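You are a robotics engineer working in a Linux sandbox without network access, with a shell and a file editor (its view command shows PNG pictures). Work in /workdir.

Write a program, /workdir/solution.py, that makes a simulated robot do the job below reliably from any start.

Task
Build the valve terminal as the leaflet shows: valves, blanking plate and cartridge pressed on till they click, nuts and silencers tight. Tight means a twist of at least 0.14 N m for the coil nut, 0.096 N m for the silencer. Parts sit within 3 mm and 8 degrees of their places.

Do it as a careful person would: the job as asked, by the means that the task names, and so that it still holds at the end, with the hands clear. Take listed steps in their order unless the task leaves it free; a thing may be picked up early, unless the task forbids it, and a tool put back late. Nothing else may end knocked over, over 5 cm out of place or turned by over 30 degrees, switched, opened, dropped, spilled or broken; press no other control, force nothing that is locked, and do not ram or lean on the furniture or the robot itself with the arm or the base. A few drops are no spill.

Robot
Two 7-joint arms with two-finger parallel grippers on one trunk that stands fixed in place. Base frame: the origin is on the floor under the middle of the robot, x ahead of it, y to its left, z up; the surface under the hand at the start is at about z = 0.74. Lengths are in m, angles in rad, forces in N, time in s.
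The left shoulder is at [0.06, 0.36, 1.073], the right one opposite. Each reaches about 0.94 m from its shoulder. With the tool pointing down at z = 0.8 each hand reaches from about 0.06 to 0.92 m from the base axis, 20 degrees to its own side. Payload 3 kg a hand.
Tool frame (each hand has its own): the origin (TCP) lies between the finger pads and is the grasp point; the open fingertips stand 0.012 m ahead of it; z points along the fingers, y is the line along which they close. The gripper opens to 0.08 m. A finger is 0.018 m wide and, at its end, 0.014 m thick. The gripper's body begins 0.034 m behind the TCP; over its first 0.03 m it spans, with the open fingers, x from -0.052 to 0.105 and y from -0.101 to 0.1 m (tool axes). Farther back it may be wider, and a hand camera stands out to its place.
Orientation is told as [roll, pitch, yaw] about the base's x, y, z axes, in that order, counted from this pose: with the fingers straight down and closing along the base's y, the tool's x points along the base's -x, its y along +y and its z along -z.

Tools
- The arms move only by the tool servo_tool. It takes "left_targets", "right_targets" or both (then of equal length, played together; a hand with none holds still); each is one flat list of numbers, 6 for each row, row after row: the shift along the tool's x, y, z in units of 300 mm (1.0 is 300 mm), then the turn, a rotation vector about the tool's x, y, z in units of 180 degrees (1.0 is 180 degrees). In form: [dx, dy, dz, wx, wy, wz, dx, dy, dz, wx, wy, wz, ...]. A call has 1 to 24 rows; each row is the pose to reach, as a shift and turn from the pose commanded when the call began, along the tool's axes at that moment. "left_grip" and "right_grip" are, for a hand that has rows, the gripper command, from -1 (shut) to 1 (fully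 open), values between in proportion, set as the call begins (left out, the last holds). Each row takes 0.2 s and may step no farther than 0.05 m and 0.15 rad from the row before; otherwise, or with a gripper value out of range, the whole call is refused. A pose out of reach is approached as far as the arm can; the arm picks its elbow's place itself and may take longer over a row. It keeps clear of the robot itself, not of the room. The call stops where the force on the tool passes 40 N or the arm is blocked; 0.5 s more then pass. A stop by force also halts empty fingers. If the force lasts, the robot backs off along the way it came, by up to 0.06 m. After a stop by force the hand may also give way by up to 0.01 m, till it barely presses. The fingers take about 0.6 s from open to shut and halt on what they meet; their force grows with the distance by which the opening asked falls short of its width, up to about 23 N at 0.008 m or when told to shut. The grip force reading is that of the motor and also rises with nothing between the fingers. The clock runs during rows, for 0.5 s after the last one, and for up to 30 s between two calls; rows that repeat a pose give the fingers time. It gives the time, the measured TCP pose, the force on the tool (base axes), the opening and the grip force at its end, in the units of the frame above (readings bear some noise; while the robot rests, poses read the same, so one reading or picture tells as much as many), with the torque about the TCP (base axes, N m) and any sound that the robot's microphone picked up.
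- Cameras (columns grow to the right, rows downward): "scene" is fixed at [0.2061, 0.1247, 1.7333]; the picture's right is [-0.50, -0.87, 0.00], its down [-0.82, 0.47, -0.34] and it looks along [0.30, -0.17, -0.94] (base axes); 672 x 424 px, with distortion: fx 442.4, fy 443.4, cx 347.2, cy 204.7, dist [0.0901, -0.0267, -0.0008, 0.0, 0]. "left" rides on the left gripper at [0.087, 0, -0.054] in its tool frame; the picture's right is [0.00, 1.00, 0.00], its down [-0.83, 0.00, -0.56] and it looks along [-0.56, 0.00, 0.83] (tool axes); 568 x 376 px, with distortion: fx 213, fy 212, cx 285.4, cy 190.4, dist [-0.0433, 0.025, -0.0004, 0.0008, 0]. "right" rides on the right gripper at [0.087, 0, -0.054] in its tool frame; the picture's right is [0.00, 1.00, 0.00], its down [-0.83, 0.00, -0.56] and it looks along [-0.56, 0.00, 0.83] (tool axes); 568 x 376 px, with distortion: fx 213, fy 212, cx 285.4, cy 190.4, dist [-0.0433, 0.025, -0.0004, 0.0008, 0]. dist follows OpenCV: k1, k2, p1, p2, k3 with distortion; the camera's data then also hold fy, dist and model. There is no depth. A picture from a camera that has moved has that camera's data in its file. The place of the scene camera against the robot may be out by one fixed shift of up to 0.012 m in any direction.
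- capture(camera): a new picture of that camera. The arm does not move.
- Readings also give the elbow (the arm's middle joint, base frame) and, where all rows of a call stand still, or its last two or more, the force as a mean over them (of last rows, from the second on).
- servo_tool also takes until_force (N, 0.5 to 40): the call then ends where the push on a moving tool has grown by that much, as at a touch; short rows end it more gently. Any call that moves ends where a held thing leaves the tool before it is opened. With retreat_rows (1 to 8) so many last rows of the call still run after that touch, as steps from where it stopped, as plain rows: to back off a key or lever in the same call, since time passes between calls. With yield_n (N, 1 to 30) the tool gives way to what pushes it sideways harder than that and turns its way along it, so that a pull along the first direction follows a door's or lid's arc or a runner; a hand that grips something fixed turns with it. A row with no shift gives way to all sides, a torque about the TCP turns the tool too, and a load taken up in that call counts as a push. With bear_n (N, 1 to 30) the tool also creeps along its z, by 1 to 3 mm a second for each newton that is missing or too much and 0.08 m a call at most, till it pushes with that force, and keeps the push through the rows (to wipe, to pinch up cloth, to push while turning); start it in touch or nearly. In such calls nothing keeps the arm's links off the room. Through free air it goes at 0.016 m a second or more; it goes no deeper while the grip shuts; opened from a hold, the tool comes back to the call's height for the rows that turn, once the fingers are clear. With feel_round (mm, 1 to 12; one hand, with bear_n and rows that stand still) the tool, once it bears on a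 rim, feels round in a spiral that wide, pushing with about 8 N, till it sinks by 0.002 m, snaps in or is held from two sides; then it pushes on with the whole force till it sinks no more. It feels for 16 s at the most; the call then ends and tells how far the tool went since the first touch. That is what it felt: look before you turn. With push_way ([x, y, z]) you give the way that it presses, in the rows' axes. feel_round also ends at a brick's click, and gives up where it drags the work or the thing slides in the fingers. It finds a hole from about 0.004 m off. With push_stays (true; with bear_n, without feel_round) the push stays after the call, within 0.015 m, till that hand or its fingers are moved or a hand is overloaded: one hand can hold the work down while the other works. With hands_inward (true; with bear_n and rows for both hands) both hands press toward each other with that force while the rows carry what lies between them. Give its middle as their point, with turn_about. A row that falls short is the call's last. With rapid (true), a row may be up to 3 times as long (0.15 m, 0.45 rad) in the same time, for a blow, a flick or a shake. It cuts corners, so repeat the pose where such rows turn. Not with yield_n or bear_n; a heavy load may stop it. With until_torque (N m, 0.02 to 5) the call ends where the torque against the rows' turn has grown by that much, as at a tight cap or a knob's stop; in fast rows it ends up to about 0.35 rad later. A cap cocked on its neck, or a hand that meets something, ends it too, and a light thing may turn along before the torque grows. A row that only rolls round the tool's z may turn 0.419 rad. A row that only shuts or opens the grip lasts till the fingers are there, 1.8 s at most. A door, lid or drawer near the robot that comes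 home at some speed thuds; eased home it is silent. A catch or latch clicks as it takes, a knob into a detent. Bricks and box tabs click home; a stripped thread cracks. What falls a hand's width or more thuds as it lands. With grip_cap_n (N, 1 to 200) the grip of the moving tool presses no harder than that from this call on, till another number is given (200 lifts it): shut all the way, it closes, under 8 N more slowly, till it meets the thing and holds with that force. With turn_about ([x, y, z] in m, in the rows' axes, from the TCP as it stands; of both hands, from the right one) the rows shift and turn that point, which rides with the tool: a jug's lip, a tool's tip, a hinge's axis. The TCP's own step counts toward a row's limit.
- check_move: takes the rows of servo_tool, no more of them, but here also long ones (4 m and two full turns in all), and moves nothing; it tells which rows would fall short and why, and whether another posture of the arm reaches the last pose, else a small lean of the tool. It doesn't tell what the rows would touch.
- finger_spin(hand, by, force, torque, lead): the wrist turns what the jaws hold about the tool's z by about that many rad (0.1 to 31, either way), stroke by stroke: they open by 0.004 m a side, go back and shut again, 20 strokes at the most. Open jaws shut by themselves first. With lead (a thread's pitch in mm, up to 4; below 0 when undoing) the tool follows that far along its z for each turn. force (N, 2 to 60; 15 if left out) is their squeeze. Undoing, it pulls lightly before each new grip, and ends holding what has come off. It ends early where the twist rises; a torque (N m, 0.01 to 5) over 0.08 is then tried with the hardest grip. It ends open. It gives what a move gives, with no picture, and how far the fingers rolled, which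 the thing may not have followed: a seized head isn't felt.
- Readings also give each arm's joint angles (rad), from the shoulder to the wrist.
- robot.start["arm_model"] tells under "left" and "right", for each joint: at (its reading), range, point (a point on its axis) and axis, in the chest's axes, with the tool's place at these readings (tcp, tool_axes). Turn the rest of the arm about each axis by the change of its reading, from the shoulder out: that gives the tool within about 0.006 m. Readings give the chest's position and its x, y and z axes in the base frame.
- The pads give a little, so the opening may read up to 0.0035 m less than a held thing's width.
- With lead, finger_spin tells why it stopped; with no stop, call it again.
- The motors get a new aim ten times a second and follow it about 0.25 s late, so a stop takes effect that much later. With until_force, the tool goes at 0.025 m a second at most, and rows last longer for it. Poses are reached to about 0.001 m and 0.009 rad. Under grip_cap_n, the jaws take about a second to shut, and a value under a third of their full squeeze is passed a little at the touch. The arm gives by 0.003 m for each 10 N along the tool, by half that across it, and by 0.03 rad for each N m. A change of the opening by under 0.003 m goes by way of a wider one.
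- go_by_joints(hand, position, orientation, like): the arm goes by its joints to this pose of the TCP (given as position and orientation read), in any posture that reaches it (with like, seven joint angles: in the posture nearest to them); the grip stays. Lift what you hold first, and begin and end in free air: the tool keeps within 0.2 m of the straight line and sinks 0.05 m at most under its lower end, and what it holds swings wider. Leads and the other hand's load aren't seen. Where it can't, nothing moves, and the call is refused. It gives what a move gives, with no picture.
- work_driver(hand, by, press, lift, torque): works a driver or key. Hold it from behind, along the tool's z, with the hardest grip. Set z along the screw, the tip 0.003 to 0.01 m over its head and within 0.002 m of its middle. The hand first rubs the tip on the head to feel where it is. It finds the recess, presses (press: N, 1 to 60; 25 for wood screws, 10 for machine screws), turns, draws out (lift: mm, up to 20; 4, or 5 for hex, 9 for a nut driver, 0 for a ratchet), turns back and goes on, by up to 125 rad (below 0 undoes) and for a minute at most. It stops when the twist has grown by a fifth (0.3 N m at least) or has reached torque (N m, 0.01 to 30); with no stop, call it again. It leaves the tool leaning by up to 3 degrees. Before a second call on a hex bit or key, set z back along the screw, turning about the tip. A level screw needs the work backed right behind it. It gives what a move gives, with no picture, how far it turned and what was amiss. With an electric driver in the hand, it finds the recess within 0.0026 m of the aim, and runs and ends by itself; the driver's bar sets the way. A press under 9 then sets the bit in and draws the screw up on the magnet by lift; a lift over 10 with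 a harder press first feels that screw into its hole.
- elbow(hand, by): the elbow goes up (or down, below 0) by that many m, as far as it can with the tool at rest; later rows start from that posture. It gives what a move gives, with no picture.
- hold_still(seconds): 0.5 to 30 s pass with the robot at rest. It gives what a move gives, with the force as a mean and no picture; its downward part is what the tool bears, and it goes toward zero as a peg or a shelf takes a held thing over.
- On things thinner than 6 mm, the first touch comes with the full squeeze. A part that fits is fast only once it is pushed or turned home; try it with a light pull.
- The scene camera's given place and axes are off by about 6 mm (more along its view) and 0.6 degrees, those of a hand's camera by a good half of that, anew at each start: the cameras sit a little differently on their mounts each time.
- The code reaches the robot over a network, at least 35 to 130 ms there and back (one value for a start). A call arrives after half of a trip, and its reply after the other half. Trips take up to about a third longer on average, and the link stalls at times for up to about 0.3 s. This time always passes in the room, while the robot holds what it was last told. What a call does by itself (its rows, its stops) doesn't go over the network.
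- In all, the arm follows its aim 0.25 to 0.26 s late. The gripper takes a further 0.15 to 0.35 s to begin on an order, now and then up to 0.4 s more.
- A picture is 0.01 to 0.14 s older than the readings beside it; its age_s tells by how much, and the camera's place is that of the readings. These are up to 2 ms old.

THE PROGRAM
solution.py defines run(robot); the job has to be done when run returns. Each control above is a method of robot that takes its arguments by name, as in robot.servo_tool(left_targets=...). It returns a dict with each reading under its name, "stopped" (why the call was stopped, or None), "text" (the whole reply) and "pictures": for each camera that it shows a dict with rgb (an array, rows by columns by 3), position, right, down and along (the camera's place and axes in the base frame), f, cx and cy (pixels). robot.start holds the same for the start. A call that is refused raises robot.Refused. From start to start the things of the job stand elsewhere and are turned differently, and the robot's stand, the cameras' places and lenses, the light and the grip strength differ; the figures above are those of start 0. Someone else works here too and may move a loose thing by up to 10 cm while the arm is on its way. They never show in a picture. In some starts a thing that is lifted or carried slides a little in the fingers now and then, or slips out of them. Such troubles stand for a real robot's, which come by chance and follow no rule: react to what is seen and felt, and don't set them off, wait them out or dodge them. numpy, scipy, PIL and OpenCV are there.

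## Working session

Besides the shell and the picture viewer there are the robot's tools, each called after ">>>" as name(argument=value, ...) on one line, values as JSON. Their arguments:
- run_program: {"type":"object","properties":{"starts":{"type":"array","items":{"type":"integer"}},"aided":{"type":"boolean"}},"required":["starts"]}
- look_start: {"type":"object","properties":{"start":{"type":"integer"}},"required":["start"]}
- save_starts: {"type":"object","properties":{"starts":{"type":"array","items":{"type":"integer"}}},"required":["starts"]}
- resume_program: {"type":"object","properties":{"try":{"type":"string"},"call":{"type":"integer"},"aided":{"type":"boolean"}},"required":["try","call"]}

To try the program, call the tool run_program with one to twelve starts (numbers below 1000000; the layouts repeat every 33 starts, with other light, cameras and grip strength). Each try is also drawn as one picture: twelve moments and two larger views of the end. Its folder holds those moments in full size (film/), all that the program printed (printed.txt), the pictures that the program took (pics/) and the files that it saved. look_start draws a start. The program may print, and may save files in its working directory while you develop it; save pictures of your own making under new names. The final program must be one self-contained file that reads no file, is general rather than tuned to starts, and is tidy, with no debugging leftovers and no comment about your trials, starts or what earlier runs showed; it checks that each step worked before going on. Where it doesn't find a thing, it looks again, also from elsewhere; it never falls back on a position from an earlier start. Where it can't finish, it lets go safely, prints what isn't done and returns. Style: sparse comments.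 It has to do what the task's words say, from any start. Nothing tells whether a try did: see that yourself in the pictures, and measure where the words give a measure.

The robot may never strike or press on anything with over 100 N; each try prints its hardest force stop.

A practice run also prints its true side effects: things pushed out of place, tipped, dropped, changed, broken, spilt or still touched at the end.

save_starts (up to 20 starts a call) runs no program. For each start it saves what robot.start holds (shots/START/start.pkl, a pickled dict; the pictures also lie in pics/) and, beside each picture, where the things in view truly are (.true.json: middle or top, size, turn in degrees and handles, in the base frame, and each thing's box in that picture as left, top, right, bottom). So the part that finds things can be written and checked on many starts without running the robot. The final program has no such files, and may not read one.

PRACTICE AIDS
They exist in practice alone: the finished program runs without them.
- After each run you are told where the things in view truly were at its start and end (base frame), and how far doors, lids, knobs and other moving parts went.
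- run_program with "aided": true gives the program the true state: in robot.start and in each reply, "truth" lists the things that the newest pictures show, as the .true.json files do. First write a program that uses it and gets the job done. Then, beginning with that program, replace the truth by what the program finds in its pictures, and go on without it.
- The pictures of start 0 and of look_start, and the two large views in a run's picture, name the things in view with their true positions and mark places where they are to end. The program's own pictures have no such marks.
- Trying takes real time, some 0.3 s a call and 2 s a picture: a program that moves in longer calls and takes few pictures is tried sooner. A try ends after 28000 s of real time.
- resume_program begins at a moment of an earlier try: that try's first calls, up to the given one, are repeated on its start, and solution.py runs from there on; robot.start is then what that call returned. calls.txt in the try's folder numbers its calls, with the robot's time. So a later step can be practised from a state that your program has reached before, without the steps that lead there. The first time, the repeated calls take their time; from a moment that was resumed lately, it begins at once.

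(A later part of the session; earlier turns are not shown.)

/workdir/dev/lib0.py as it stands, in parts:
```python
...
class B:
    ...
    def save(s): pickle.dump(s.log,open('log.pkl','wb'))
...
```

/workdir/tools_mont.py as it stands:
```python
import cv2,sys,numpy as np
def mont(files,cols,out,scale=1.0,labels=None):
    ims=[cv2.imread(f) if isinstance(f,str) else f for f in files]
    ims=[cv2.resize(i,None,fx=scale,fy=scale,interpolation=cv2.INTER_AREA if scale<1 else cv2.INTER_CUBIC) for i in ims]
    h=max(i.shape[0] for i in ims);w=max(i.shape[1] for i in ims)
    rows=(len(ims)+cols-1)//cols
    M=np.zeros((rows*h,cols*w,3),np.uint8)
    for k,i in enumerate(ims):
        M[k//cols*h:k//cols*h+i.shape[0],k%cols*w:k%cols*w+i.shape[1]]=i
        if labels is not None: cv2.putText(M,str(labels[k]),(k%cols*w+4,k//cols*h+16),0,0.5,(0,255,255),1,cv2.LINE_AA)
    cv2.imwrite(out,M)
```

View /workdir/tmp/m.png

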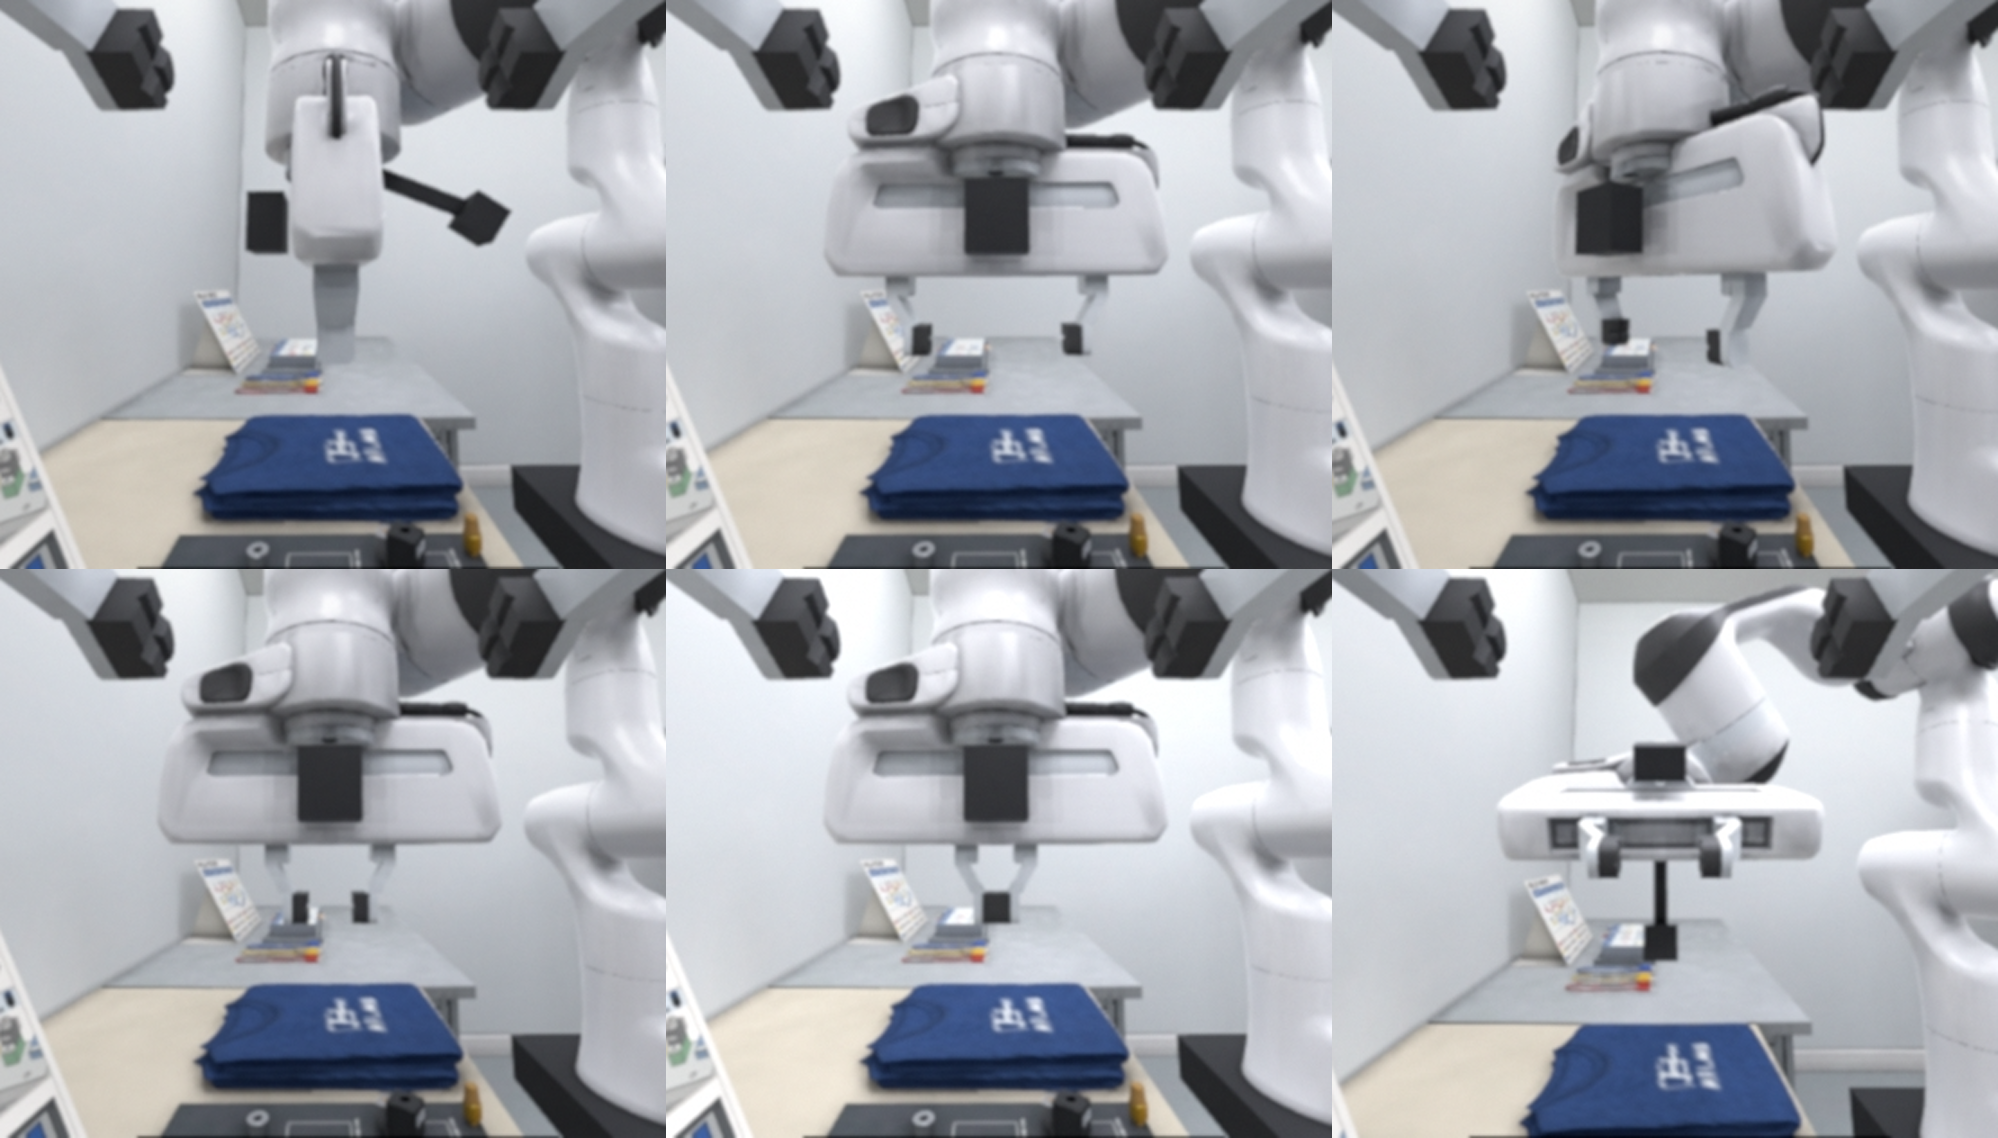

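```bash
cd /workdir; python3 -c "
from tools_mont import *
import pickle
L=pickle.load(open('runs/005_start37/log.pkl','rb'))
I=[e['pic']['rgb'][::-1,::-1,::-1].copy() for e in L]
mont([I[k][100:260,205:365] for k in (23,24,25,26,43,44,45,46)],4,'tmp/m2.png',3)
"
```

```text
(no output)
```

View /workdir/tmp/m2.png

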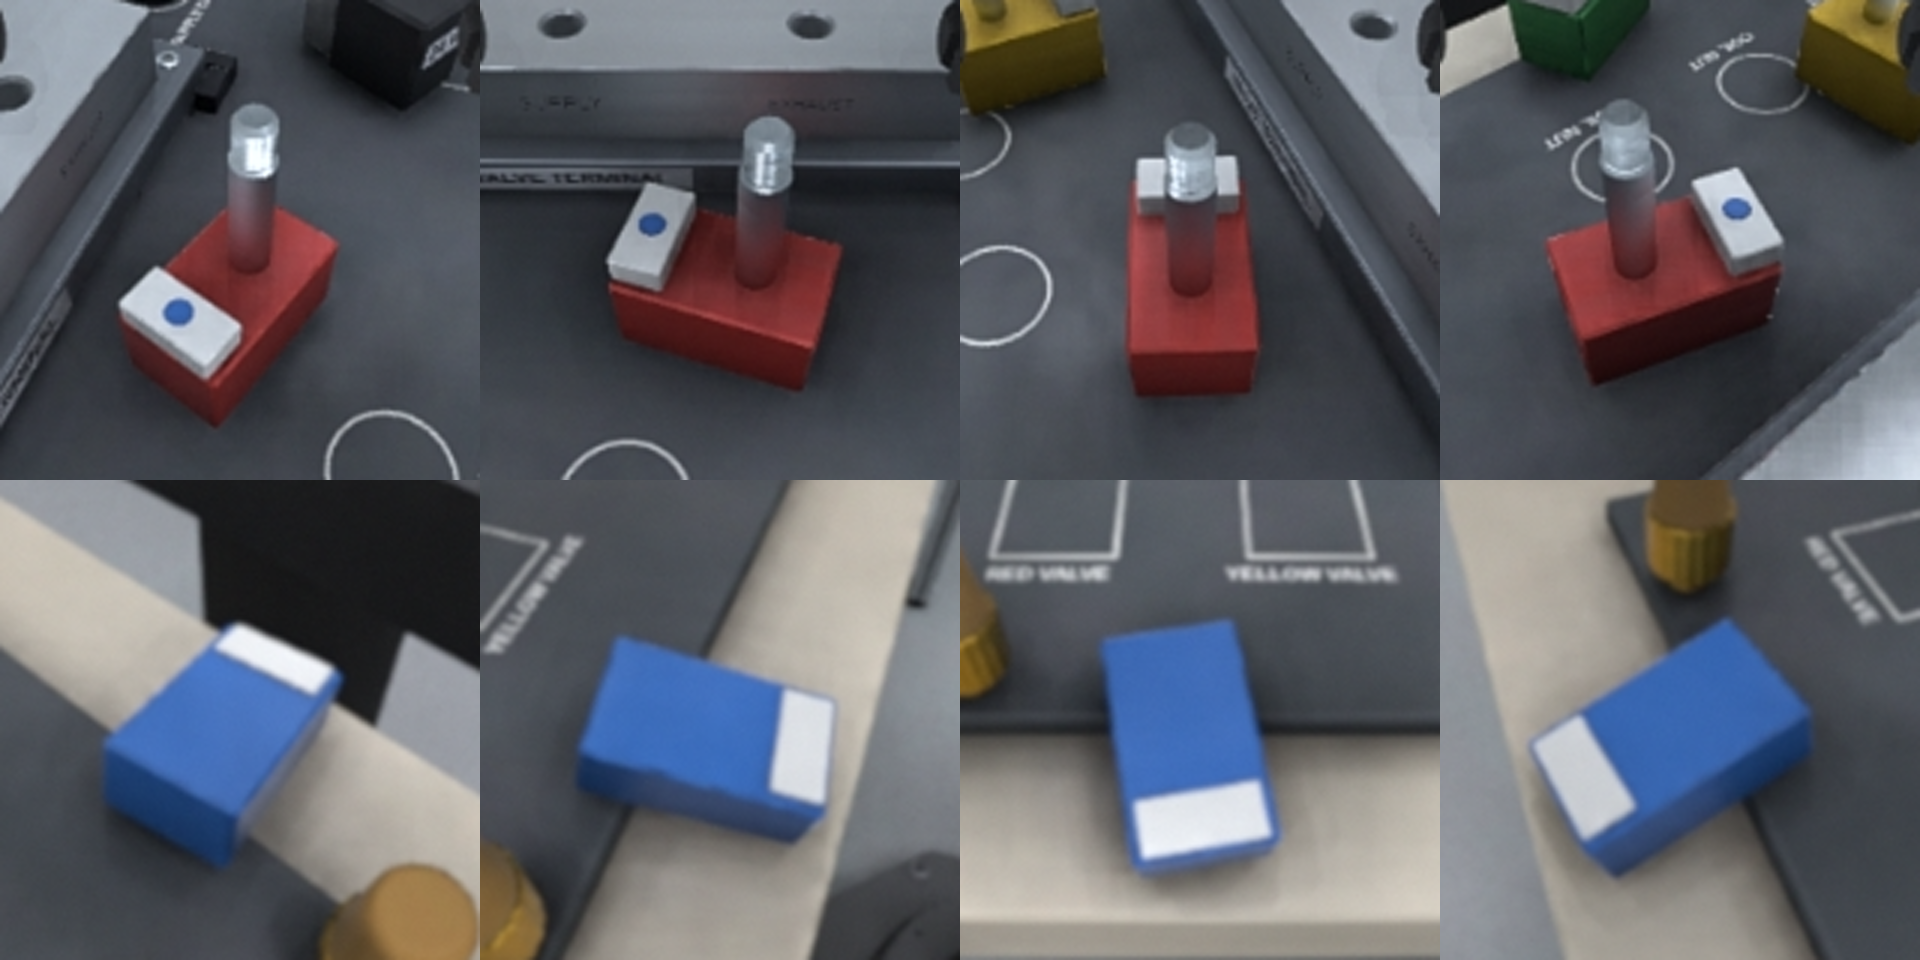

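```bash
cd /workdir; cat > dev/ba.py <<'E'
import pickle,numpy as np,cv2,sys
from scipy.spatial.transform import Rotation as Rot
from scipy.optimize import least_squares
sys.path.insert(0,'.')
from tools_mont import mont
np.set_printoptions(precision=4,suppress=True,linewidth=160)
def campose(c,m=np.zeros(6)):
    Rc=np.array([c['right'],c['down'],c['along']]).T
    U,_,V=np.linalg.svd(Rc);Rc=U@V
    return c['position']+Rc@m[:3],Rc@Rot.from_rotvec(m[3:6]).as_matrix()
def proj(c,P,m=np.zeros(6)):
    p,R=campose(c,m);q=(P-p)@R
    x=q[...,0]/q[...,2];y=q[...,1]/q[...,2];r=x*x+y*y;k1,k2,p1,p2,k3=c['dist']
    e=np.zeros(6) if len(m)<12 else m[6:12]
    d=1+(k1+e[4])*r+(k2+e[5])*r*r
    uv=np.stack([(c['f']+e[0])*(x*d+2*p1*x*y+p2*(r+2*x*x))+c['cx']+e[2],(c['fy']+e[1])*(y*d+p1*(r+2*y*y)+2*p2*x*y)+c['cy']+e[3]],-1)
    uv[q[...,2]<0.01]=-999
    return uv
def ortho(c,z,xr,yr,res,m=np.zeros(6)):
    X,Y=np.meshgrid(np.arange(xr[1],xr[0],-res),np.arange(yr[1],yr[0],-res),indexing='ij')
    uv=proj(c,np.stack([X,Y,X*0+z],-1),m).astype(np.float32)
    return cv2.remap(c['rgb'][...,::-1].copy(),uv[...,0],uv[...,1],cv2.INTER_CUBIC),uv
def calib(C,M,nm=6):
    m=np.zeros(nm)
    for it in range(2):
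        res=0.0005;xr=(M[0]-0.22,M[0]+0.15);yr=(M[1]-0.3,M[1]+0.3)
        tracks=[]
        for z in (0.748,0.786):
            O=[ortho(c,z,xr,yr,res,m) for c in C]
            G=[cv2.cvtColor(o[0],cv2.COLOR_BGR2GRAY).astype(np.float32) for o in O]
            ok=[(o[1][...,0]>5)&(o[1][...,0]<562)&(o[1][...,1]>8)&(o[1][...,1]<250) for o in O]
            sc=[np.minimum(np.linalg.norm(np.gradient(o[1],axis=0),axis=-1),np.linalg.norm(np.gradient(o[1],axis=1),axis=-1))*k for o,k in zip(O,ok)]
            best=np.argmax(sc,0)
            for a in range(len(C)):
                mask=((best==a)&cv2.erode(ok[a].astype(np.uint8),np.ones((41,41))).astype(bool)&(sc[a]>0.35)).astype(np.uint8)
                pts=cv2.goodFeaturesToTrack(G[a],30,0.03,20,mask=mask,blockSize=9)
                if pts is None: continue
                for u,v in pts[:,0].astype(int):
                    w=14;s=16 if it==0 else 4
                    if min(u,v)<w+s or v+w+s>=G[a].shape[0] or u+w+s>=G[a].shape[1]: continue
                    X=np.array([xr[1]-v*res,yr[1]-u*res,z])
                    onman=abs(X[0]-M[0])<0.05 and abs(X[1]-M[1])<0.11
                    if onman!=(z>0.76): continue
                    T=G[a][v-w:v+w+1,u-w:u+w+1];tr=[]
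                    for b in range(len(C)):
                        if not ok[b][v-w-s:v+w+s,u-w-s:u+w+s].all() or sc[b][v,u]<0.3: continue
                        r=cv2.matchTemplate(G[b][v-w-s:v+w+s+1,u-w-s:u+w+s+1],T,cv2.TM_CCOEFF_NORMED)
                        j,i=np.unravel_index(r.argmax(),r.shape)
                        if r[j,i]<0.9 or min(i,j)==0 or max(i,j)==2*s: continue
                        g=np.array([r[j,i+1]-r[j,i-1],r[j+1,i]-r[j-1,i]])/2
                        hxy=(r[j+1,i+1]+r[j-1,i-1]-r[j+1,i-1]-r[j-1,i+1])/4
                        H=np.array([[r[j,i+1]+r[j,i-1]-2*r[j,i],hxy],[hxy,r[j+1,i]+r[j-1,i]-2*r[j,i]]])
                        if np.linalg.eigvalsh(H).max()>-0.02: continue
                        d=np.array([i-s,j-s])-np.linalg.solve(H,g)
                        tr.append((b,proj(C[b],(X-np.array([d[1],d[0],0])*res)[None],m)[0]))
                    if len(tr)>=3: tracks.append((X,tr))
        ti=np.array([k for k,t in enumerate(tracks) for _ in t[1]]);vi=np.array([o[0] for t in tracks for o in t[1]]);uv=np.array([o[1] for t in tracks for o in t[1]])
        X0=np.array([t[0] for t in tracks]);top=X0[:,2]>0.76
        def f(x):
            X=np.c_[x[nm+2:].reshape(-1,2),np.where(top,x[nm+1],x[nm])];r=np.zeros_like(uv)
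            for b in set(vi): r[vi==b]=proj(C[b],X[ti[vi==b]],x[:nm])-uv[vi==b]
            return r.ravel()
        from scipy.sparse import lil_matrix
        S=lil_matrix((2*len(uv),nm+2+2*len(X0)));S[:,:nm+2]=1
        for k,t in enumerate(ti): S[2*k:2*k+2,nm+2+2*t:nm+4+2*t]=1
        x0=np.r_[m,0.748,0.786,X0[:,:2].ravel()]
        s=least_squares(f,x0,jac_sparsity=S,loss='soft_l1',f_scale=0.2,x_scale='jac',tr_options=dict(atol=1e-10,btol=1e-10),max_nfev=40)
        m=s.x[:nm];r=f(s.x).reshape(-1,2)
        print(len(tracks),len(uv),'mount',m[:6]*1000,m[6:],'z',s.x[nm:nm+2],'med',np.median(np.linalg.norm(r,axis=1)))
    print([np.round(np.median(r[vi==b],0),2) for b in set(vi)])
    return m
if __name__=='__main__':
    L=pickle.load(open('runs/005_start37/log.pkl','rb'))
    C=[e['pic'] for e in L[12:28]]
    M=np.array([0.491,-0.04])
    m=calib(C,M); calib(C,M,12)
    np.save('dev/m37.npy',m)
E
time python3 dev/ba.py
```

```text
43 237 mount [-0.2054  1.5794 -5.3074 -4.7442  1.3493 -4.2083] [] z [0.7463 0.784 ] med 0.2117880182425786
47 253 mount [-0.0967  1.5585 -5.2409 -4.6561  0.9575 -4.3291] [] z [0.7462 0.7842] med 0.19291292128491236
[array([-0.1 , -0.12]), array([ 0.18, -0.02]), array([0.03, 0.19]), array([-0.12,  0.55]), array([0.03, 0.04]), array([0.01, 0.14]), array([ 0.11, -0.08]), array([-0.04, -0.01]), array([0.03, 0.3 ]), array([-0.03,  0.12]), array([ 0.2 , -0.24]), array([0.27, 0.04]), array([-0.25, -0.45]), array([0.03, 0.52]), array([-0.01,  0.04]), array([-0.1 , -0.06])]
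43 237 mount [-0.3183  1.4325 -5.3849 -4.0788  0.9006 -4.3419] [ 0.0771  0.2593 -0.2677 -0.3978 -0.0004 -0.0002] z [0.7465 0.7841] med 0.1992417955418677
45 243 mount [-0.2892  1.4207 -5.252  -3.2128  0.6354 -4.6829] [-0.3022 -0.0989 -0.3471 -0.5363  0.0023 -0.0012] z [0.7463 0.7842] med 0.17812401872613026
[array([-0.12, -0.12]), array([ 0.16, -0.04]), array([-0.03,  0.21]), array([0.18, 0.01]), array([0.01, 0.02]), array([-0.01,  0.16]), array([ 0.12, -0.07]), array([-0.08, -0.01]), array([0.04, 0.26]), array([0.  , 0.05]), array([ 0.15, -0.29]), array([0.33, 0.06]), array([-0.2 , -0.48]), array([0.06, 0.49]), array([0.2 , 0.21]), array([-0.11, -0.03])]
real	0m34.062s
user	0m32.632s
sys	0m3.756s
```

```bash
cd /workdir; sed -i 's/            return r.ravel()/            return np.r_[r.ravel(),(x[nm]-0.748)*1e5]/; s/S=lil_matrix((2\*len(uv),/S=lil_matrix((2*len(uv)+1,/; s/r=f(s.x).reshape(-1,2)/r=f(s.x)[:-1].reshape(-1,2)/; s/; calib(C,M,12)//' dev/ba.py; python3 dev/ba.py; cat > dev/mos.py <<'E'
import sys; sys.path.insert(0,'dev')
from ba import *
L=pickle.load(open('runs/005_start37/log.pkl','rb'));m=np.load('dev/m37.npy')
def mosaic(C,z,xr,yr,res,m):
    O=[ortho(c,z,xr,yr,res,m) for c in C]
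    ok=[(o[1][...,0]>5)&(o[1][...,0]<562)&(o[1][...,1]>8)&(o[1][...,1]<250) for o in O]
    sc=np.array([np.minimum(np.linalg.norm(np.gradient(o[1],axis=0),axis=-1),np.linalg.norm(np.gradient(o[1],axis=1),axis=-1))*k for o,k in zip(O,ok)]).clip(0,5)
    w=sc**4+1e-12;w/=w.sum(0)
    return (np.array([o[0] for o in O])*w[...,None]).sum(0).astype(np.uint8)
def grid(im,xr,yr,res,M,step):
    im=im.copy()
    for x in np.arange(-0.3,0.3,step):
        v=int(round((xr[1]-M[0]-x)/res))
        cv2.line(im,(0,v),(12,v),(0,255,255));cv2.putText(im,'%d'%round(x*1000),(14,v+4),0,0.4,(0,255,255))
    for y in np.arange(-0.3,0.3,step):
        u=int(round((yr[1]-M[1]-y)/res))
        cv2.line(im,(u,0),(u,12),(0,255,255));cv2.putText(im,'%d'%round(y*1000),(u-10,24),0,0.4,(0,255,255))
    return im
if __name__=='__main__':
    M=np.array([0.491,-0.04]);C=[e['pic'] for e in L[12:23]]
    xr=(M[0]-0.07,M[0]+0.07);yr=(M[1]-0.14,M[1]+0.14)
    a=grid(mosaic(C,0.786,xr,yr,0.0002,m),xr,yr,0.0002,M,0.01)
    C=[e['pic'] for e in L[12:43]]
    xr=(M[0]-0.26,M[0]+0.2);yr=(M[1]-0.35,M[1]+0.35)
    b=grid(mosaic(C,0.748,xr,yr,0.0005,m),xr,yr,0.0005,M,0.02)
    cv2.imwrite('tmp/m.png',np.vstack([a[:,:1400],b[:,:1400]]))
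E
python3 dev/mos.py
```

```text
43 237 mount [-0.2181  2.2663 -6.7527 -6.4556  1.4164 -4.1856] [] z [0.748  0.7855] med 0.22664978711454162
47 270 mount [-0.1668  2.3132 -6.7715 -6.3239  1.2805 -4.3963] [] z [0.748  0.7857] med 0.23654925373057573
[array([-0.09, -0.23]), array([0.19, 0.42]), array([0.03, 0.1 ]), array([0.09, 0.84]), array([ 0.04, -0.05]), array([0.13, 0.59]), array([ 0.03, -0.09]), array([-0.  , -0.13]), array([0.28, 1.04]), array([ 0.06, -0.03]), array([0.09, 0.15]), array([0.33, 0.08]), array([-0.24, -0.42]), array([-0.03,  0.48]), array([0.1 , 0.11]), array([-0.08, -0.03])]
```

View /workdir/tmp/m.png

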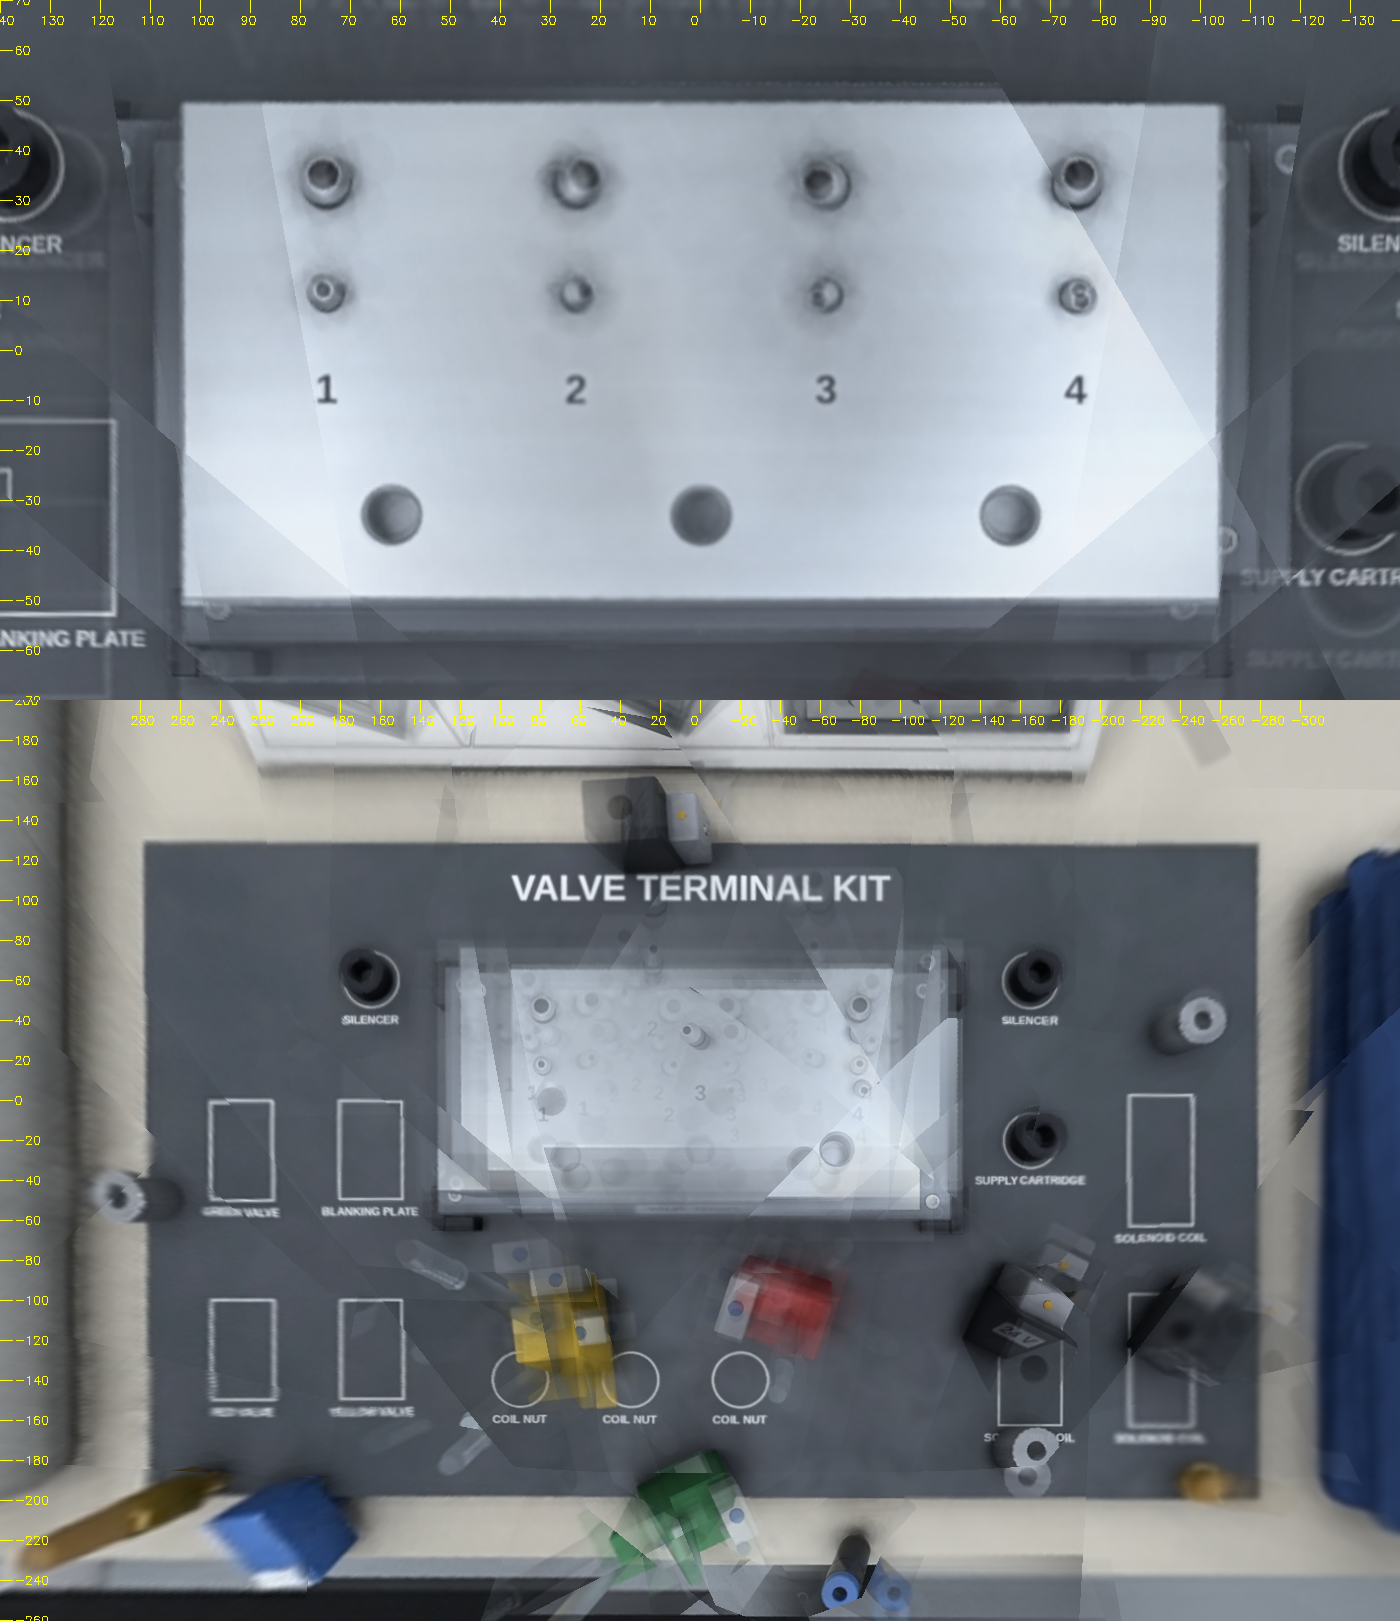

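```bash
cd /workdir; python3 - <<'E'
s=open('dev/ba.py').read()
s=s.replace("    print([np.round","    pickle.dump((ti,vi,uv,X0),open('dev/tracks.pkl','wb'))\n    print([np.round")
open('dev/ba.py','w').write(s)
E
python3 dev/ba.py >/dev/null; cat > dev/ba2.py <<'E'
import sys; sys.path.insert(0,'dev')
from ba import *
L=pickle.load(open('runs/005_start37/log.pkl','rb'));C=[e['pic'] for e in L[12:28]]
ti,vi,uv,X0=pickle.load(open('dev/tracks.pkl','rb'));top=X0[:,2]>0.76
def solve(intr,zfix,pv):
    n=len(C)
    def f(x):
        m=x[:12];X=np.c_[x[14+6*n:].reshape(-1,2),np.where(top,x[13],x[12])];r=np.zeros_like(uv);D=x[14:14+6*n].reshape(n,6)
        for b in set(vi):
            c=dict(C[b]);c['position']=c['position']+D[b,:3];Rr=Rot.from_rotvec(D[b,3:]).as_matrix()
            for k in('right','down','along'): c[k]=Rr@c[k]
            r[vi==b]=proj(c,X[ti[vi==b]],m)-uv[vi==b]
        return np.r_[r.ravel()/0.1,(x[12]-0.748)*(1e5 if zfix else 0),m[6:]*(1e-3 if intr else 1e5),(D/np.array(pv)).ravel()]
    x=np.r_[np.zeros(12),0.748,0.786,np.zeros(6*n),X0[:,:2].ravel()]
    for it in range(8):
        r=f(x);J=np.array([(f(x+1e-6*e)-r)/1e-6 for e in np.eye(len(x))]).T
        w=np.ones(len(r));w[:uv.size]=1/np.sqrt(1+(r[:uv.size]/(3 if it>2 else 100))**2)
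        x-=np.linalg.lstsq(J*w[:,None],r*w,rcond=None)[0]
    r=f(x)[:uv.size].reshape(-1,2)*0.1
    print(intr,zfix,pv,'\n mount',x[:6]*1000,x[6:12],'z',x[12:14],'med',np.median(np.linalg.norm(r,axis=1)))
    if pv[0]>1e-5: print(x[14:14+6*n].reshape(n,6)*1000)
solve(0,0,[1e-6]*6);solve(1,0,[1e-6]*6);solve(0,0,[3e-4]*3+[1e-3]*3)
for e in L[12:28]:
    p,R=e['pose'];print(e['pic']['age_s'],end=' ')
E
time python3 dev/ba2.py
```

```text
0 0 [1e-06, 1e-06, 1e-06, 1e-06, 1e-06, 1e-06] 
 mount [-0.1241  1.5656 -5.2462 -4.5738  1.0503 -4.2784] [-0.  0. -0. -0. -0. -0.] z [0.7461 0.7841] med 0.1775581299978357
1 0 [1e-06, 1e-06, 1e-06, 1e-06, 1e-06, 1e-06] 
 mount [-0.3072  1.3552 -4.938  -3.3263  0.694  -4.4198] [-0.427  -0.2467 -0.3259 -0.48    0.0016 -0.0009] z [0.7462 0.784 ] med 0.17003545996177621
0 0 [0.0003, 0.0003, 0.0003, 0.001, 0.001, 0.001] 
 mount [-0.1279  1.4809 -5.2135 -4.939   1.2281 -3.9214] [ 0. -0. -0. -0. -0. -0.] z [0.7461 0.7839] med 0.0555543768204321
[[-0.0955 -0.1468  0.0145  0.0995  0.347   0.0918]
 [-0.1572  0.2572 -0.1358  0.2354  0.0053 -0.3883]
 [-0.1304 -0.1326  0.4977  0.6361 -0.2724 -0.0721]
 [ 0.0921 -0.1276  0.1989  0.4562  0.7199 -0.0649]
 [-0.0366 -0.0925  0.1424  0.4222 -0.4719 -0.2632]
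 [ 0.1551  0.0867  0.0984  0.1218 -0.1273 -0.4558]
 [-0.1893 -0.1411  0.1995  0.4016 -0.8074 -0.874 ]
 [-0.2732 -0.1777  0.0738  0.9996 -0.8289  0.3608]
 [ 0.2415 -0.1951 -0.256  -0.4832  0.0932  0.7289]
 [ 0.2615  0.0022  0.2252  0.2026  1.094   0.0384]
 [-0.017   0.235   0.0093  0.7965 -0.5028  0.4326]
 [ 0.2628 -0.0182 -0.4613 -0.0558  1.4892  0.3738]
 [-0.1089 -0.2121 -0.3189  0.8772  0.9357  0.4876]
 [ 0.0674  0.4786 -0.1222  0.6861 -0.1356  0.2033]
 [-0.0204  0.0601  0.014  -0.3352  1.2374 -0.5892]
 [-0.0519  0.1238 -0.1794  0.6432  1.003   0.3924]]
0.047 0.032 0.03 0.048 0.023 0.032 0.03 0.034 0.042 0.037 0.054 0.037 0.048 0.047 0.028 0.055 
real	0m17.248s
user	0m20.200s
sys	0m0.148s
```

```bash
cd /workdir; cat > dev/lib1.py <<'E'
import numpy as np, cv2, pickle, time
from scipy.spatial.transform import Rotation as Rot
np.set_printoptions(precision=4,suppress=True,linewidth=160)
R0=np.diag([-1.,1.,-1.])
def rot(v): return Rot.from_rotvec(v).as_matrix()
def rv(R): return Rot.from_matrix(R).as_rotvec()
def rz(a): return rot([0,0,a])
def ry(a): return rot([0,a,0])
def rx(a): return rot([a,0,0])
def split(h,p,R):
    z=R[:,2];ax=np.cross([0,0,-1.],z);s=np.linalg.norm(ax)
    v=ax/max(s,1e-9)*np.arctan2(s,-z[2]);Q=rot(-v)@R@R0
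    sg=1 if h=='right' else -1
    mid=np.arctan2(p[1]+sg*0.36,p[0]-0.06)+sg*np.pi/4
    return v,mid+(np.arctan2(Q[1,0],Q[0,0])-mid+np.pi)%(2*np.pi)-np.pi
class B:
    def __init__(s,robot):
        s.r=robot; s.last=dict(robot.start); s.log=[]
    def pose(s,h):
        return np.array(s.last[h+'_position']),Rot.from_euler('xyz',s.last[h+'_orientation']).as_matrix()@R0
    def call(s,name,**k):
        r=getattr(s.r,name)(**k)
        s.last.update(r)
        return r
    def show(s,h,r,tag=''):
        skip=('_joint','_elbow','chest','joints allow','left_' if h=='right' else 'right_')
        print(tag,'|',' | '.join(l for l in r['text'].split('\n') if not any(k in l for k in skip)).replace(h+'_',''))
    def move(s,h,p,R=None,grip=None,step=0.04,astep=0.13,hold=0,fine=0,**k):
        p0,Ra=s.pose(h)
        if R is None: R=Ra
        p=np.array(p,float)
        v0,a0=split(h,p0,Ra);v1,a1=split(h,p,R)
        n=max(1,int(np.ceil(max(np.linalg.norm(p-p0)/step,(np.linalg.norm(v1-v0)+abs(a1-a0))/astep))))
        m=min(n,24-hold);rows=[]
        for i in list(range(1,m+1))+[m]*hold:
            t=i/n
            rows+=list(Ra.T@(p-p0)*t/0.3)+list(rv(Ra.T@rot(v0+(v1-v0)*t)@rz(a0+(a1-a0)*t)@R0)/np.pi)
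        a={h+'_targets':[float(x) for x in rows]}
        if grip is not None: a[h+'_grip']=grip
        r=s.call('servo_tool',**a,**k)
        if r['stopped']: print('stopped',r['stopped']); return r
        if m<n: return s.move(h,p,R,None,step,astep,hold,fine,**k)
        if fine: return s.move(h,p,R,None,step,astep,1,fine-1,**k)
        return r
    def rel(s,h,d=(0,0,0),w=(0,0,0),n=1,hold=0,grip=None,**k):
        rows=[]
        for i in list(range(1,n+1))+[n]*hold: rows+=list(np.array(d)*i/n/0.3)+list(np.array(w)*i/n/np.pi)
        a={h+'_targets':[float(x) for x in rows]}
        if grip is not None: a[h+'_grip']=grip
        return s.call('servo_tool',**a,**k)
    def snap(s,h,tag=''):
        r=s.call('capture',camera=h)
        s.log.append(dict(tag=tag,cam=h,pic=r['pictures'][h],truth=r.get('truth'),pose={a:s.pose(a) for a in('left','right')},width={a:s.last[a+'_width'] for a in('left','right')}))
        return r
    def save(s): pickle.dump(s.log,open('log.pkl','wb'))
CAMP=np.array([0.0868,0,-0.0529])
def tool(yaw=0,pitch=0,roll=0):
    return rz(np.radians(yaw))@ry(-np.radians(pitch))@rx(np.radians(roll))@R0
def view(b,h,target,dist,yaw,pitch,off=15,tag='',snap=True):
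    R=tool(yaw,pitch)
    a=np.radians(34.2-off); d=R@np.array([-np.sin(a),0,np.cos(a)])
    p=np.array(target)-d*dist-R@CAMP
    b.move(h,p,R,hold=2)
    if snap: b.snap(h,tag)
def find(T,name): return [t for t in T if t['name']==name]
def gw(w): return w/0.04-1
E
cat dev/lib1.py > solution.py; cat >> solution.py <<'E'
def run(robot):
    b=B(robot)
    print(b.call('check_move',right_targets=[0,0,0,0,0,0.5,0,0,0,0,0,0.9,-1.5,0,0,0,0,0.0]))
    b.move('left',[0.4,0.4,1.1],R0)
    M=[0.491,-0.04,0.785]
    for yaw,pitch in ((-60,0),(0,20),(60,0),(120,0),(90,25),(-40,25)):
        view(b,'right',M,0.2,yaw,pitch,off=10,tag='man')
    for name,c in (('coil',[0.386,-0.191,0.764]),('nut',[0.316,-0.197,0.754]),('sil',[0.301,-0.284,0.766]),('cart',[0.265,-0.116,0.756])):
        for yaw in (-50,30,110,190):
            b.move('right',b.pose('right')[0]*[1,1,0]+[0,0,0.89])
            b.move('right',[c[0],c[1],0.89],tool(yaw))
            view(b,'right',c,0.125,yaw,0,off=-2 if name!='cart' else 3,tag=name)
    h='right'
    for name,c,yaw,z,w in (('coil',[0.386,-0.191],-26,0.776,0.045),('nut',[0.316,-0.197],0,0.763,0.04),('sil',[0.301,-0.284],0,0.783,0.04),('cart',[0.265,-0.116],0,0.772,0.04),('valve',[0.395,-0.081],72,0.782,0.045)):
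        b.move(h,b.pose(h)[0]*[1,1,0]+[0,0,0.92])
        b.move(h,[*c,0.86],tool(yaw),grip=gw(w))
        b.move(h,[*c,z],tool(yaw),fine=1);b.snap(h,name+'_open')
        b.show(h,b.rel(h,grip=-1,hold=3),name);b.snap(h,name+'_shut')
        b.move(h,[*c,0.9],tool(yaw))
        b.move(h,[0.42,-0.05,1.0],tool(0));b.snap(h,name+'_held')
        view(b,'left',[0.42,-0.05,0.985],0.13,-90,68,off=12,tag=name+'_side')
        b.move(h,[0.42,-0.05,1.0],tool(90,50),hold=2);b.snap('left',name+'_under')
        b.move(h,[0.42,-0.05,1.0],tool(0))
        b.move('left',[0.4,0.25,1.1],tool(-90,40))
        b.move(h,[*c,0.86],tool(yaw))
        b.move(h,[*c,z+0.005],tool(yaw),fine=1)
        b.show(h,b.rel(h,[0,0,0.01],n=5,until_force=3),'down')
        b.rel(h,grip=gw(w),hold=2)
    b.move(h,b.pose(h)[0]*[1,1,0]+[0,0,0.92])
    b.save()
E
```

```text
(no output)
```

>>> run_program(starts=[70], aided=true)

```text
start 70: the program ran to its end; ended at 255 s after 188 calls; force stops 8, the hardest at 53 N; side effects: none; picture: runs/006_start70/film.png
truly, at the start (base frame, m): solenoid coil middle [0.617, -0.023, 0.764], turned -176.0 degrees; solenoid coil middle [0.386, -0.191, 0.764], turned -116.0 degrees; solenoid coil middle [0.38, -0.274, 0.764], turned -123.0 degrees; red valve middle [0.395, -0.081, 0.781], turned 162.0 degrees; yellow valve middle [0.376, 0.019, 0.781], turned 96.0 degrees; green valve middle [0.296, -0.033, 0.781], turned 25.0 degrees; coil nut middle [0.316, -0.197, 0.754], turned -151.0 degrees; coil nut middle [0.441, 0.23, 0.754], turned -155.0 degrees; coil nut middle [0.524, -0.275, 0.754], turned 154.0 degrees; blanking plate middle [0.28, 0.156, 0.754], turned -80.0 degrees; silencer middle [0.301, 0.202, 0.766], turned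 -122.0 degrees; silencer middle [0.301, -0.284, 0.766], turned 83.0 degrees; supply cartridge middle [0.265, -0.117, 0.756], turned -115.0 degrees; valve kit leaflet middle [0.757, -0.026, 0.873], turned -90.0 degrees; valve manifold middle [0.491, -0.04, 0.77], turned -90.0 degrees; folded lab shirt middle [0.455, -0.494, 0.769], turned -89.0 degrees
truly, at the end (base frame, m): solenoid coil middle [0.617, -0.023, 0.764], turned -176.0 degrees; solenoid coil middle [0.386, -0.189, 0.764], turned -117.0 degrees; solenoid coil middle [0.38, -0.274, 0.764], turned -123.0 degrees; red valve middle [0.393, -0.081, 0.781], turned 162.0 degrees; yellow valve middle [0.376, 0.019, 0.781], turned 96.0 degrees; green valve middle [0.296, -0.033, 0.781], turned 25.0 degrees; coil nut middle [0.315, -0.196, 0.754], turned -150.0 degrees; coil nut middle [0.441, 0.23, 0.754], turned -155.0 degrees; blanking plate middle [0.28, 0.156, 0.754], turned -80.0 degrees; silencer middle [0.301, 0.202, 0.766], turned -122.0 degrees; silencer middle [0.302, -0.282, 0.766], turned 83.0 degrees; supply cartridge middle [0.265, -0.115, 0.756], turned -115.0 degrees; valve manifold middle [0.491, -0.04, 0.77], turned -90.0 degrees; valve kit board middle [0.456, -0.04, 0.748], turned -90.0 degrees; valve kit leaflet middle [0.757, -0.026, 0.873], turned -90.0 degrees; lab shirt middle [0.407, 0.441, 0.79]
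 stopped in row 10 (left hand): the force on the tool passed its limit at 47 N (the readings are from after the stop) (hand on the other arm); the commanded pose is now the measured one
down | time_s: 201.7 | position: [0.3009, -0.2812, 0.784] | orientation: [-0.005, 0.0, 0.0] | wrist_force: [0.9, -0.4, 0.6] | ft_torque: [0.03, -0.03, 0.02] | width: 0.0146 | finger_force: 31.8 | stops so far: 5, the hardest at 53 N | stopped in row 5 (right hand): the force on the tool changed by as much as was asked; the commanded pose now lies on the row's line, as far along as the tool got
cart | time_s: 209.8 | position: [0.2657, -0.1158, 0.7725] | orientation: [0.007, -0.002, 0.0] | wrist_force: [0.1, -0.2, 0.6] | mean force: [-0.07, -0.06, -0.17] | ft_torque: [-0.03, 0.02, -0.01] | width: 0.0145 | finger_force: 31.9 | stops so far: 5, the hardest at 53 N
stopped stopped in row 9 (left hand): the force on the tool passed its limit at 40 N (the readings are from after the stop) (hand on the other arm); the commanded pose is now the measured one
stopped stopped in row 10 (left hand): the force on the tool passed its limit at 50 N (the readings are from after the stop) (hand on the other arm); the commanded pose is now the measured one
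down | time_s: 226.8 | position: [0.2662, -0.1154, 0.7726] | orientation: [0.003, 0.0, 0.004] | wrist_force: [-0.7, 0.4, -1.0] | ft_torque: [0.0, 0.01, 0.0] | width: 0.0145 | finger_force: 32.2 | stops so far: 7, the hardest at 53 N | stopped in row 4 (right hand): the force on the tool changed by as much as was asked; the commanded pose now lies on the row's line, as far along as the tool got
valve | time_s: 236.2 | position: [0.3965, -0.0807, 0.7825] | orientation: [0.0, -0.005, 1.255] | wrist_force: [0.3, 0.4, 0.0] | mean force: [0.01, 0.1, 0.04] | ft_torque: [0.0, -0.01, -0.01] | width: 0.0252 | finger_force: 31.7 | stops so far: 7, the hardest at 53 N
stopped stopped in row 3 (right hand): the force on the tool passed its limit at 40 N (the readings are from after the stop) (hand on the other arm); the commanded pose is now the measured one
down | time_s: 251.8 | position: [0.3936, -0.0804, 0.7824] | orientation: [-0.003, 0.0, 1.257] | wrist_force: [-0.2, -0.7, -0.5] | ft_torque: [0.0, 0.02, -0.01] | width: 0.0251 | finger_force: 32.0 | stops so far: 8, the hardest at 53 N | stopped in row 3 (right hand): the force on the tool changed by as much as was asked; the commanded pose now lies on the row's line, as far along as the tool got
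```

```bash
cd /workdir; cut -c1-420 runs/006_start70/printed.txt | head -14; python3 -c "
from tools_mont import *
import pickle
L=pickle.load(open('runs/006_start70/log.pkl','rb'))
print([(i,e['tag']) for i,e in enumerate(L)])
I=[e['pic']['rgb'][::-1,::-1,::-1].copy() for e in L]
mont([I[k][125:245,225:345] for k in range(6,22)],8,'tmp/m2.png',2.1)
mont([I[k][20:280,135:435] for k in [j for j,e in enumerate(L) if e['tag'].split('_')[-1] in('held','side','under')]],6,'tmp/m.png',1.1)
"
```

```text
{'stopped': None, 'text': 'right hand would fall short: row 3 (row 3: the arm is stretched; short by 0.077 m and 0.489 rad; no clear posture reaches the last pose from here)', 'right hand would fall short': 'row 3 (row 3: the arm is stretched; short by 0.077 m and 0.489 rad; no clear posture reaches the last pose from here)', 'truth': [{'name': 'solenoid coil', 'centre': [0.617, -0.023, 0.764], 'size': [0.026, 0.046,
coil | time_s: 127.1 | position: [0.3866, -0.1915, 0.776] | orientation: [0.002, 0.003, -0.45] | wrist_force: [-0.1, 0.4, 0.9] | mean force: [0.1, 0.0, 0.17] | ft_torque: [0.01, 0.02, 0.01] | width: 0.0258 | finger_force: 32.4
stopped stopped in row 2 (left hand): the force on the tool passed its limit at 40 N (the readings are from after the stop); the commanded pose is now the measured one
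down | time_s: 144.7 | position: [0.3867, -0.189, 0.776] | orientation: [0.0, 0.004, -0.462] | wrist_force: [-2.6, 0.3, 5.0] | ft_torque: [-0.01, 0.09, -0.02] | width: 0.0258 | finger_force: 31.9 | stops so far: 1, the hardest at 40 N | stopped in row 5 (right hand): the force on the tool changed by as much as was asked; the commanded pose now lies on the row's line, as far along as the tool got
nut | time_s: 153.6 | position: [0.3163, -0.1967, 0.7627] | orientation: [0.002, 0.002, 0.002] | wrist_force: [0.1, -0.1, 0.1] | mean force: [-0.12, -0.14, -0.09] | ft_torque: [0.0, -0.02, 0.02] | width: 0.0206 | finger_force: 31.4 | stops so far: 1, the hardest at 40 N
stopped stopped in row 9 (right hand): the force on the tool passed its limit at 42 N (the readings are from after the stop) (hand on the other arm); the commanded pose is now the measured one
stopped stopped in row 9 (left hand): the force on the tool passed its limit at 53 N (the readings are from after the stop) (hand on the other arm); the commanded pose is now the measured one
down | time_s: 172.6 | position: [0.3158, -0.1967, 0.7621] | orientation: [-0.002, -0.003, 0.002] | wrist_force: [0.0, 0.4, -0.2] | ft_torque: [0.02, 0.0, -0.02] | width: 0.0206 | finger_force: 31.5 | stops so far: 3, the hardest at 53 N | stopped in row 4 (right hand): the force on the tool changed by as much as was asked; the commanded pose now lies on the row's line, as far along as the tool got
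sil | time_s: 183.0 | position: [0.2999, -0.2832, 0.7841] | orientation: [-0.004, 0.0, 0.0] | wrist_force: [-0.3, -0.2, 0.8] | mean force: [-0.16, 0.01, -0.02] | ft_torque: [-0.01, -0.02, 0.0] | width: 0.0147 | finger_force: 32.2 | stops so far: 3, the hardest at 53 N
stopped stopped in row 9 (right hand): the force on the tool passed its limit at 44 N (the readings are from after the stop) (hand on the other arm); the commanded pose is now the measured one
stopped stopped in row 10 (left hand): the force on the tool passed its limit at 47 N (the readings are from after the stop) (hand on the other arm); the commanded pose is now the measured one
down | time_s: 201.7 | position: [0.3009, -0.2812, 0.784] | orientation: [-0.005, 0.0, 0.0] | wrist_force: [0.9, -0.4, 0.6] | ft_torque: [0.03, -0.03, 0.02] | width: 0.0146 | finger_force: 31.8 | stops so far: 5, the hardest at 53 N | stopped in row 5 (right hand): the force on the tool changed by as much as was asked; the commanded pose now lies on the row's line, as far along as the tool got
cart | time_s: 209.8 | position: [0.2657, -0.1158, 0.7725] | orientation: [0.007, -0.002, 0.0] | wrist_force: [0.1, -0.2, 0.6] | mean force: [-0.07, -0.06, -0.17] | ft_torque: [-0.03, 0.02, -0.01] | width: 0.0145 | finger_force: 31.9 | stops so far: 5, the hardest at 53 N
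stopped stopped in row 9 (left hand): the force on the tool passed its limit at 40 N (the readings are from after the stop) (hand on the other arm); the commanded pose is now the measured one
[(0, 'man'), (1, 'man'), (2, 'man'), (3, 'man'), (4, 'man'), (5, 'man'), (6, 'coil'), (7, 'coil'), (8, 'coil'), (9, 'coil'), (10, 'nut'), (11, 'nut'), (12, 'nut'), (13, 'nut'), (14, 'sil'), (15, 'sil'), (16, 'sil'), (17, 'sil'), (18, 'cart'), (19, 'cart'), (20, 'cart'), (21, 'cart'), (22, 'coil_open'), (23, 'coil_shut'), (24, 'coil_held'), (25, 'coil_side'), (26, 'coil_under'), (27, 'nut_open'), (28, 'nut_shut'), (29, 'nut_held'), (30, 'nut_side'), (31, 'nut_under'), (32, 'sil_open'), (33, 'sil_shut'), (34, 'sil_held'), (35, 'sil_side'), (36, 'sil_under'), (37, 'cart_open'), (38, 'cart_shut'), (39, 'cart_held'), (40, 'cart_side'), (41, 'cart_under'), (42, 'valve_open'), (43, 'valve_shut'), (44, 'valve_held'), (45, 'valve_side'), (46, 'valve_under')]
```

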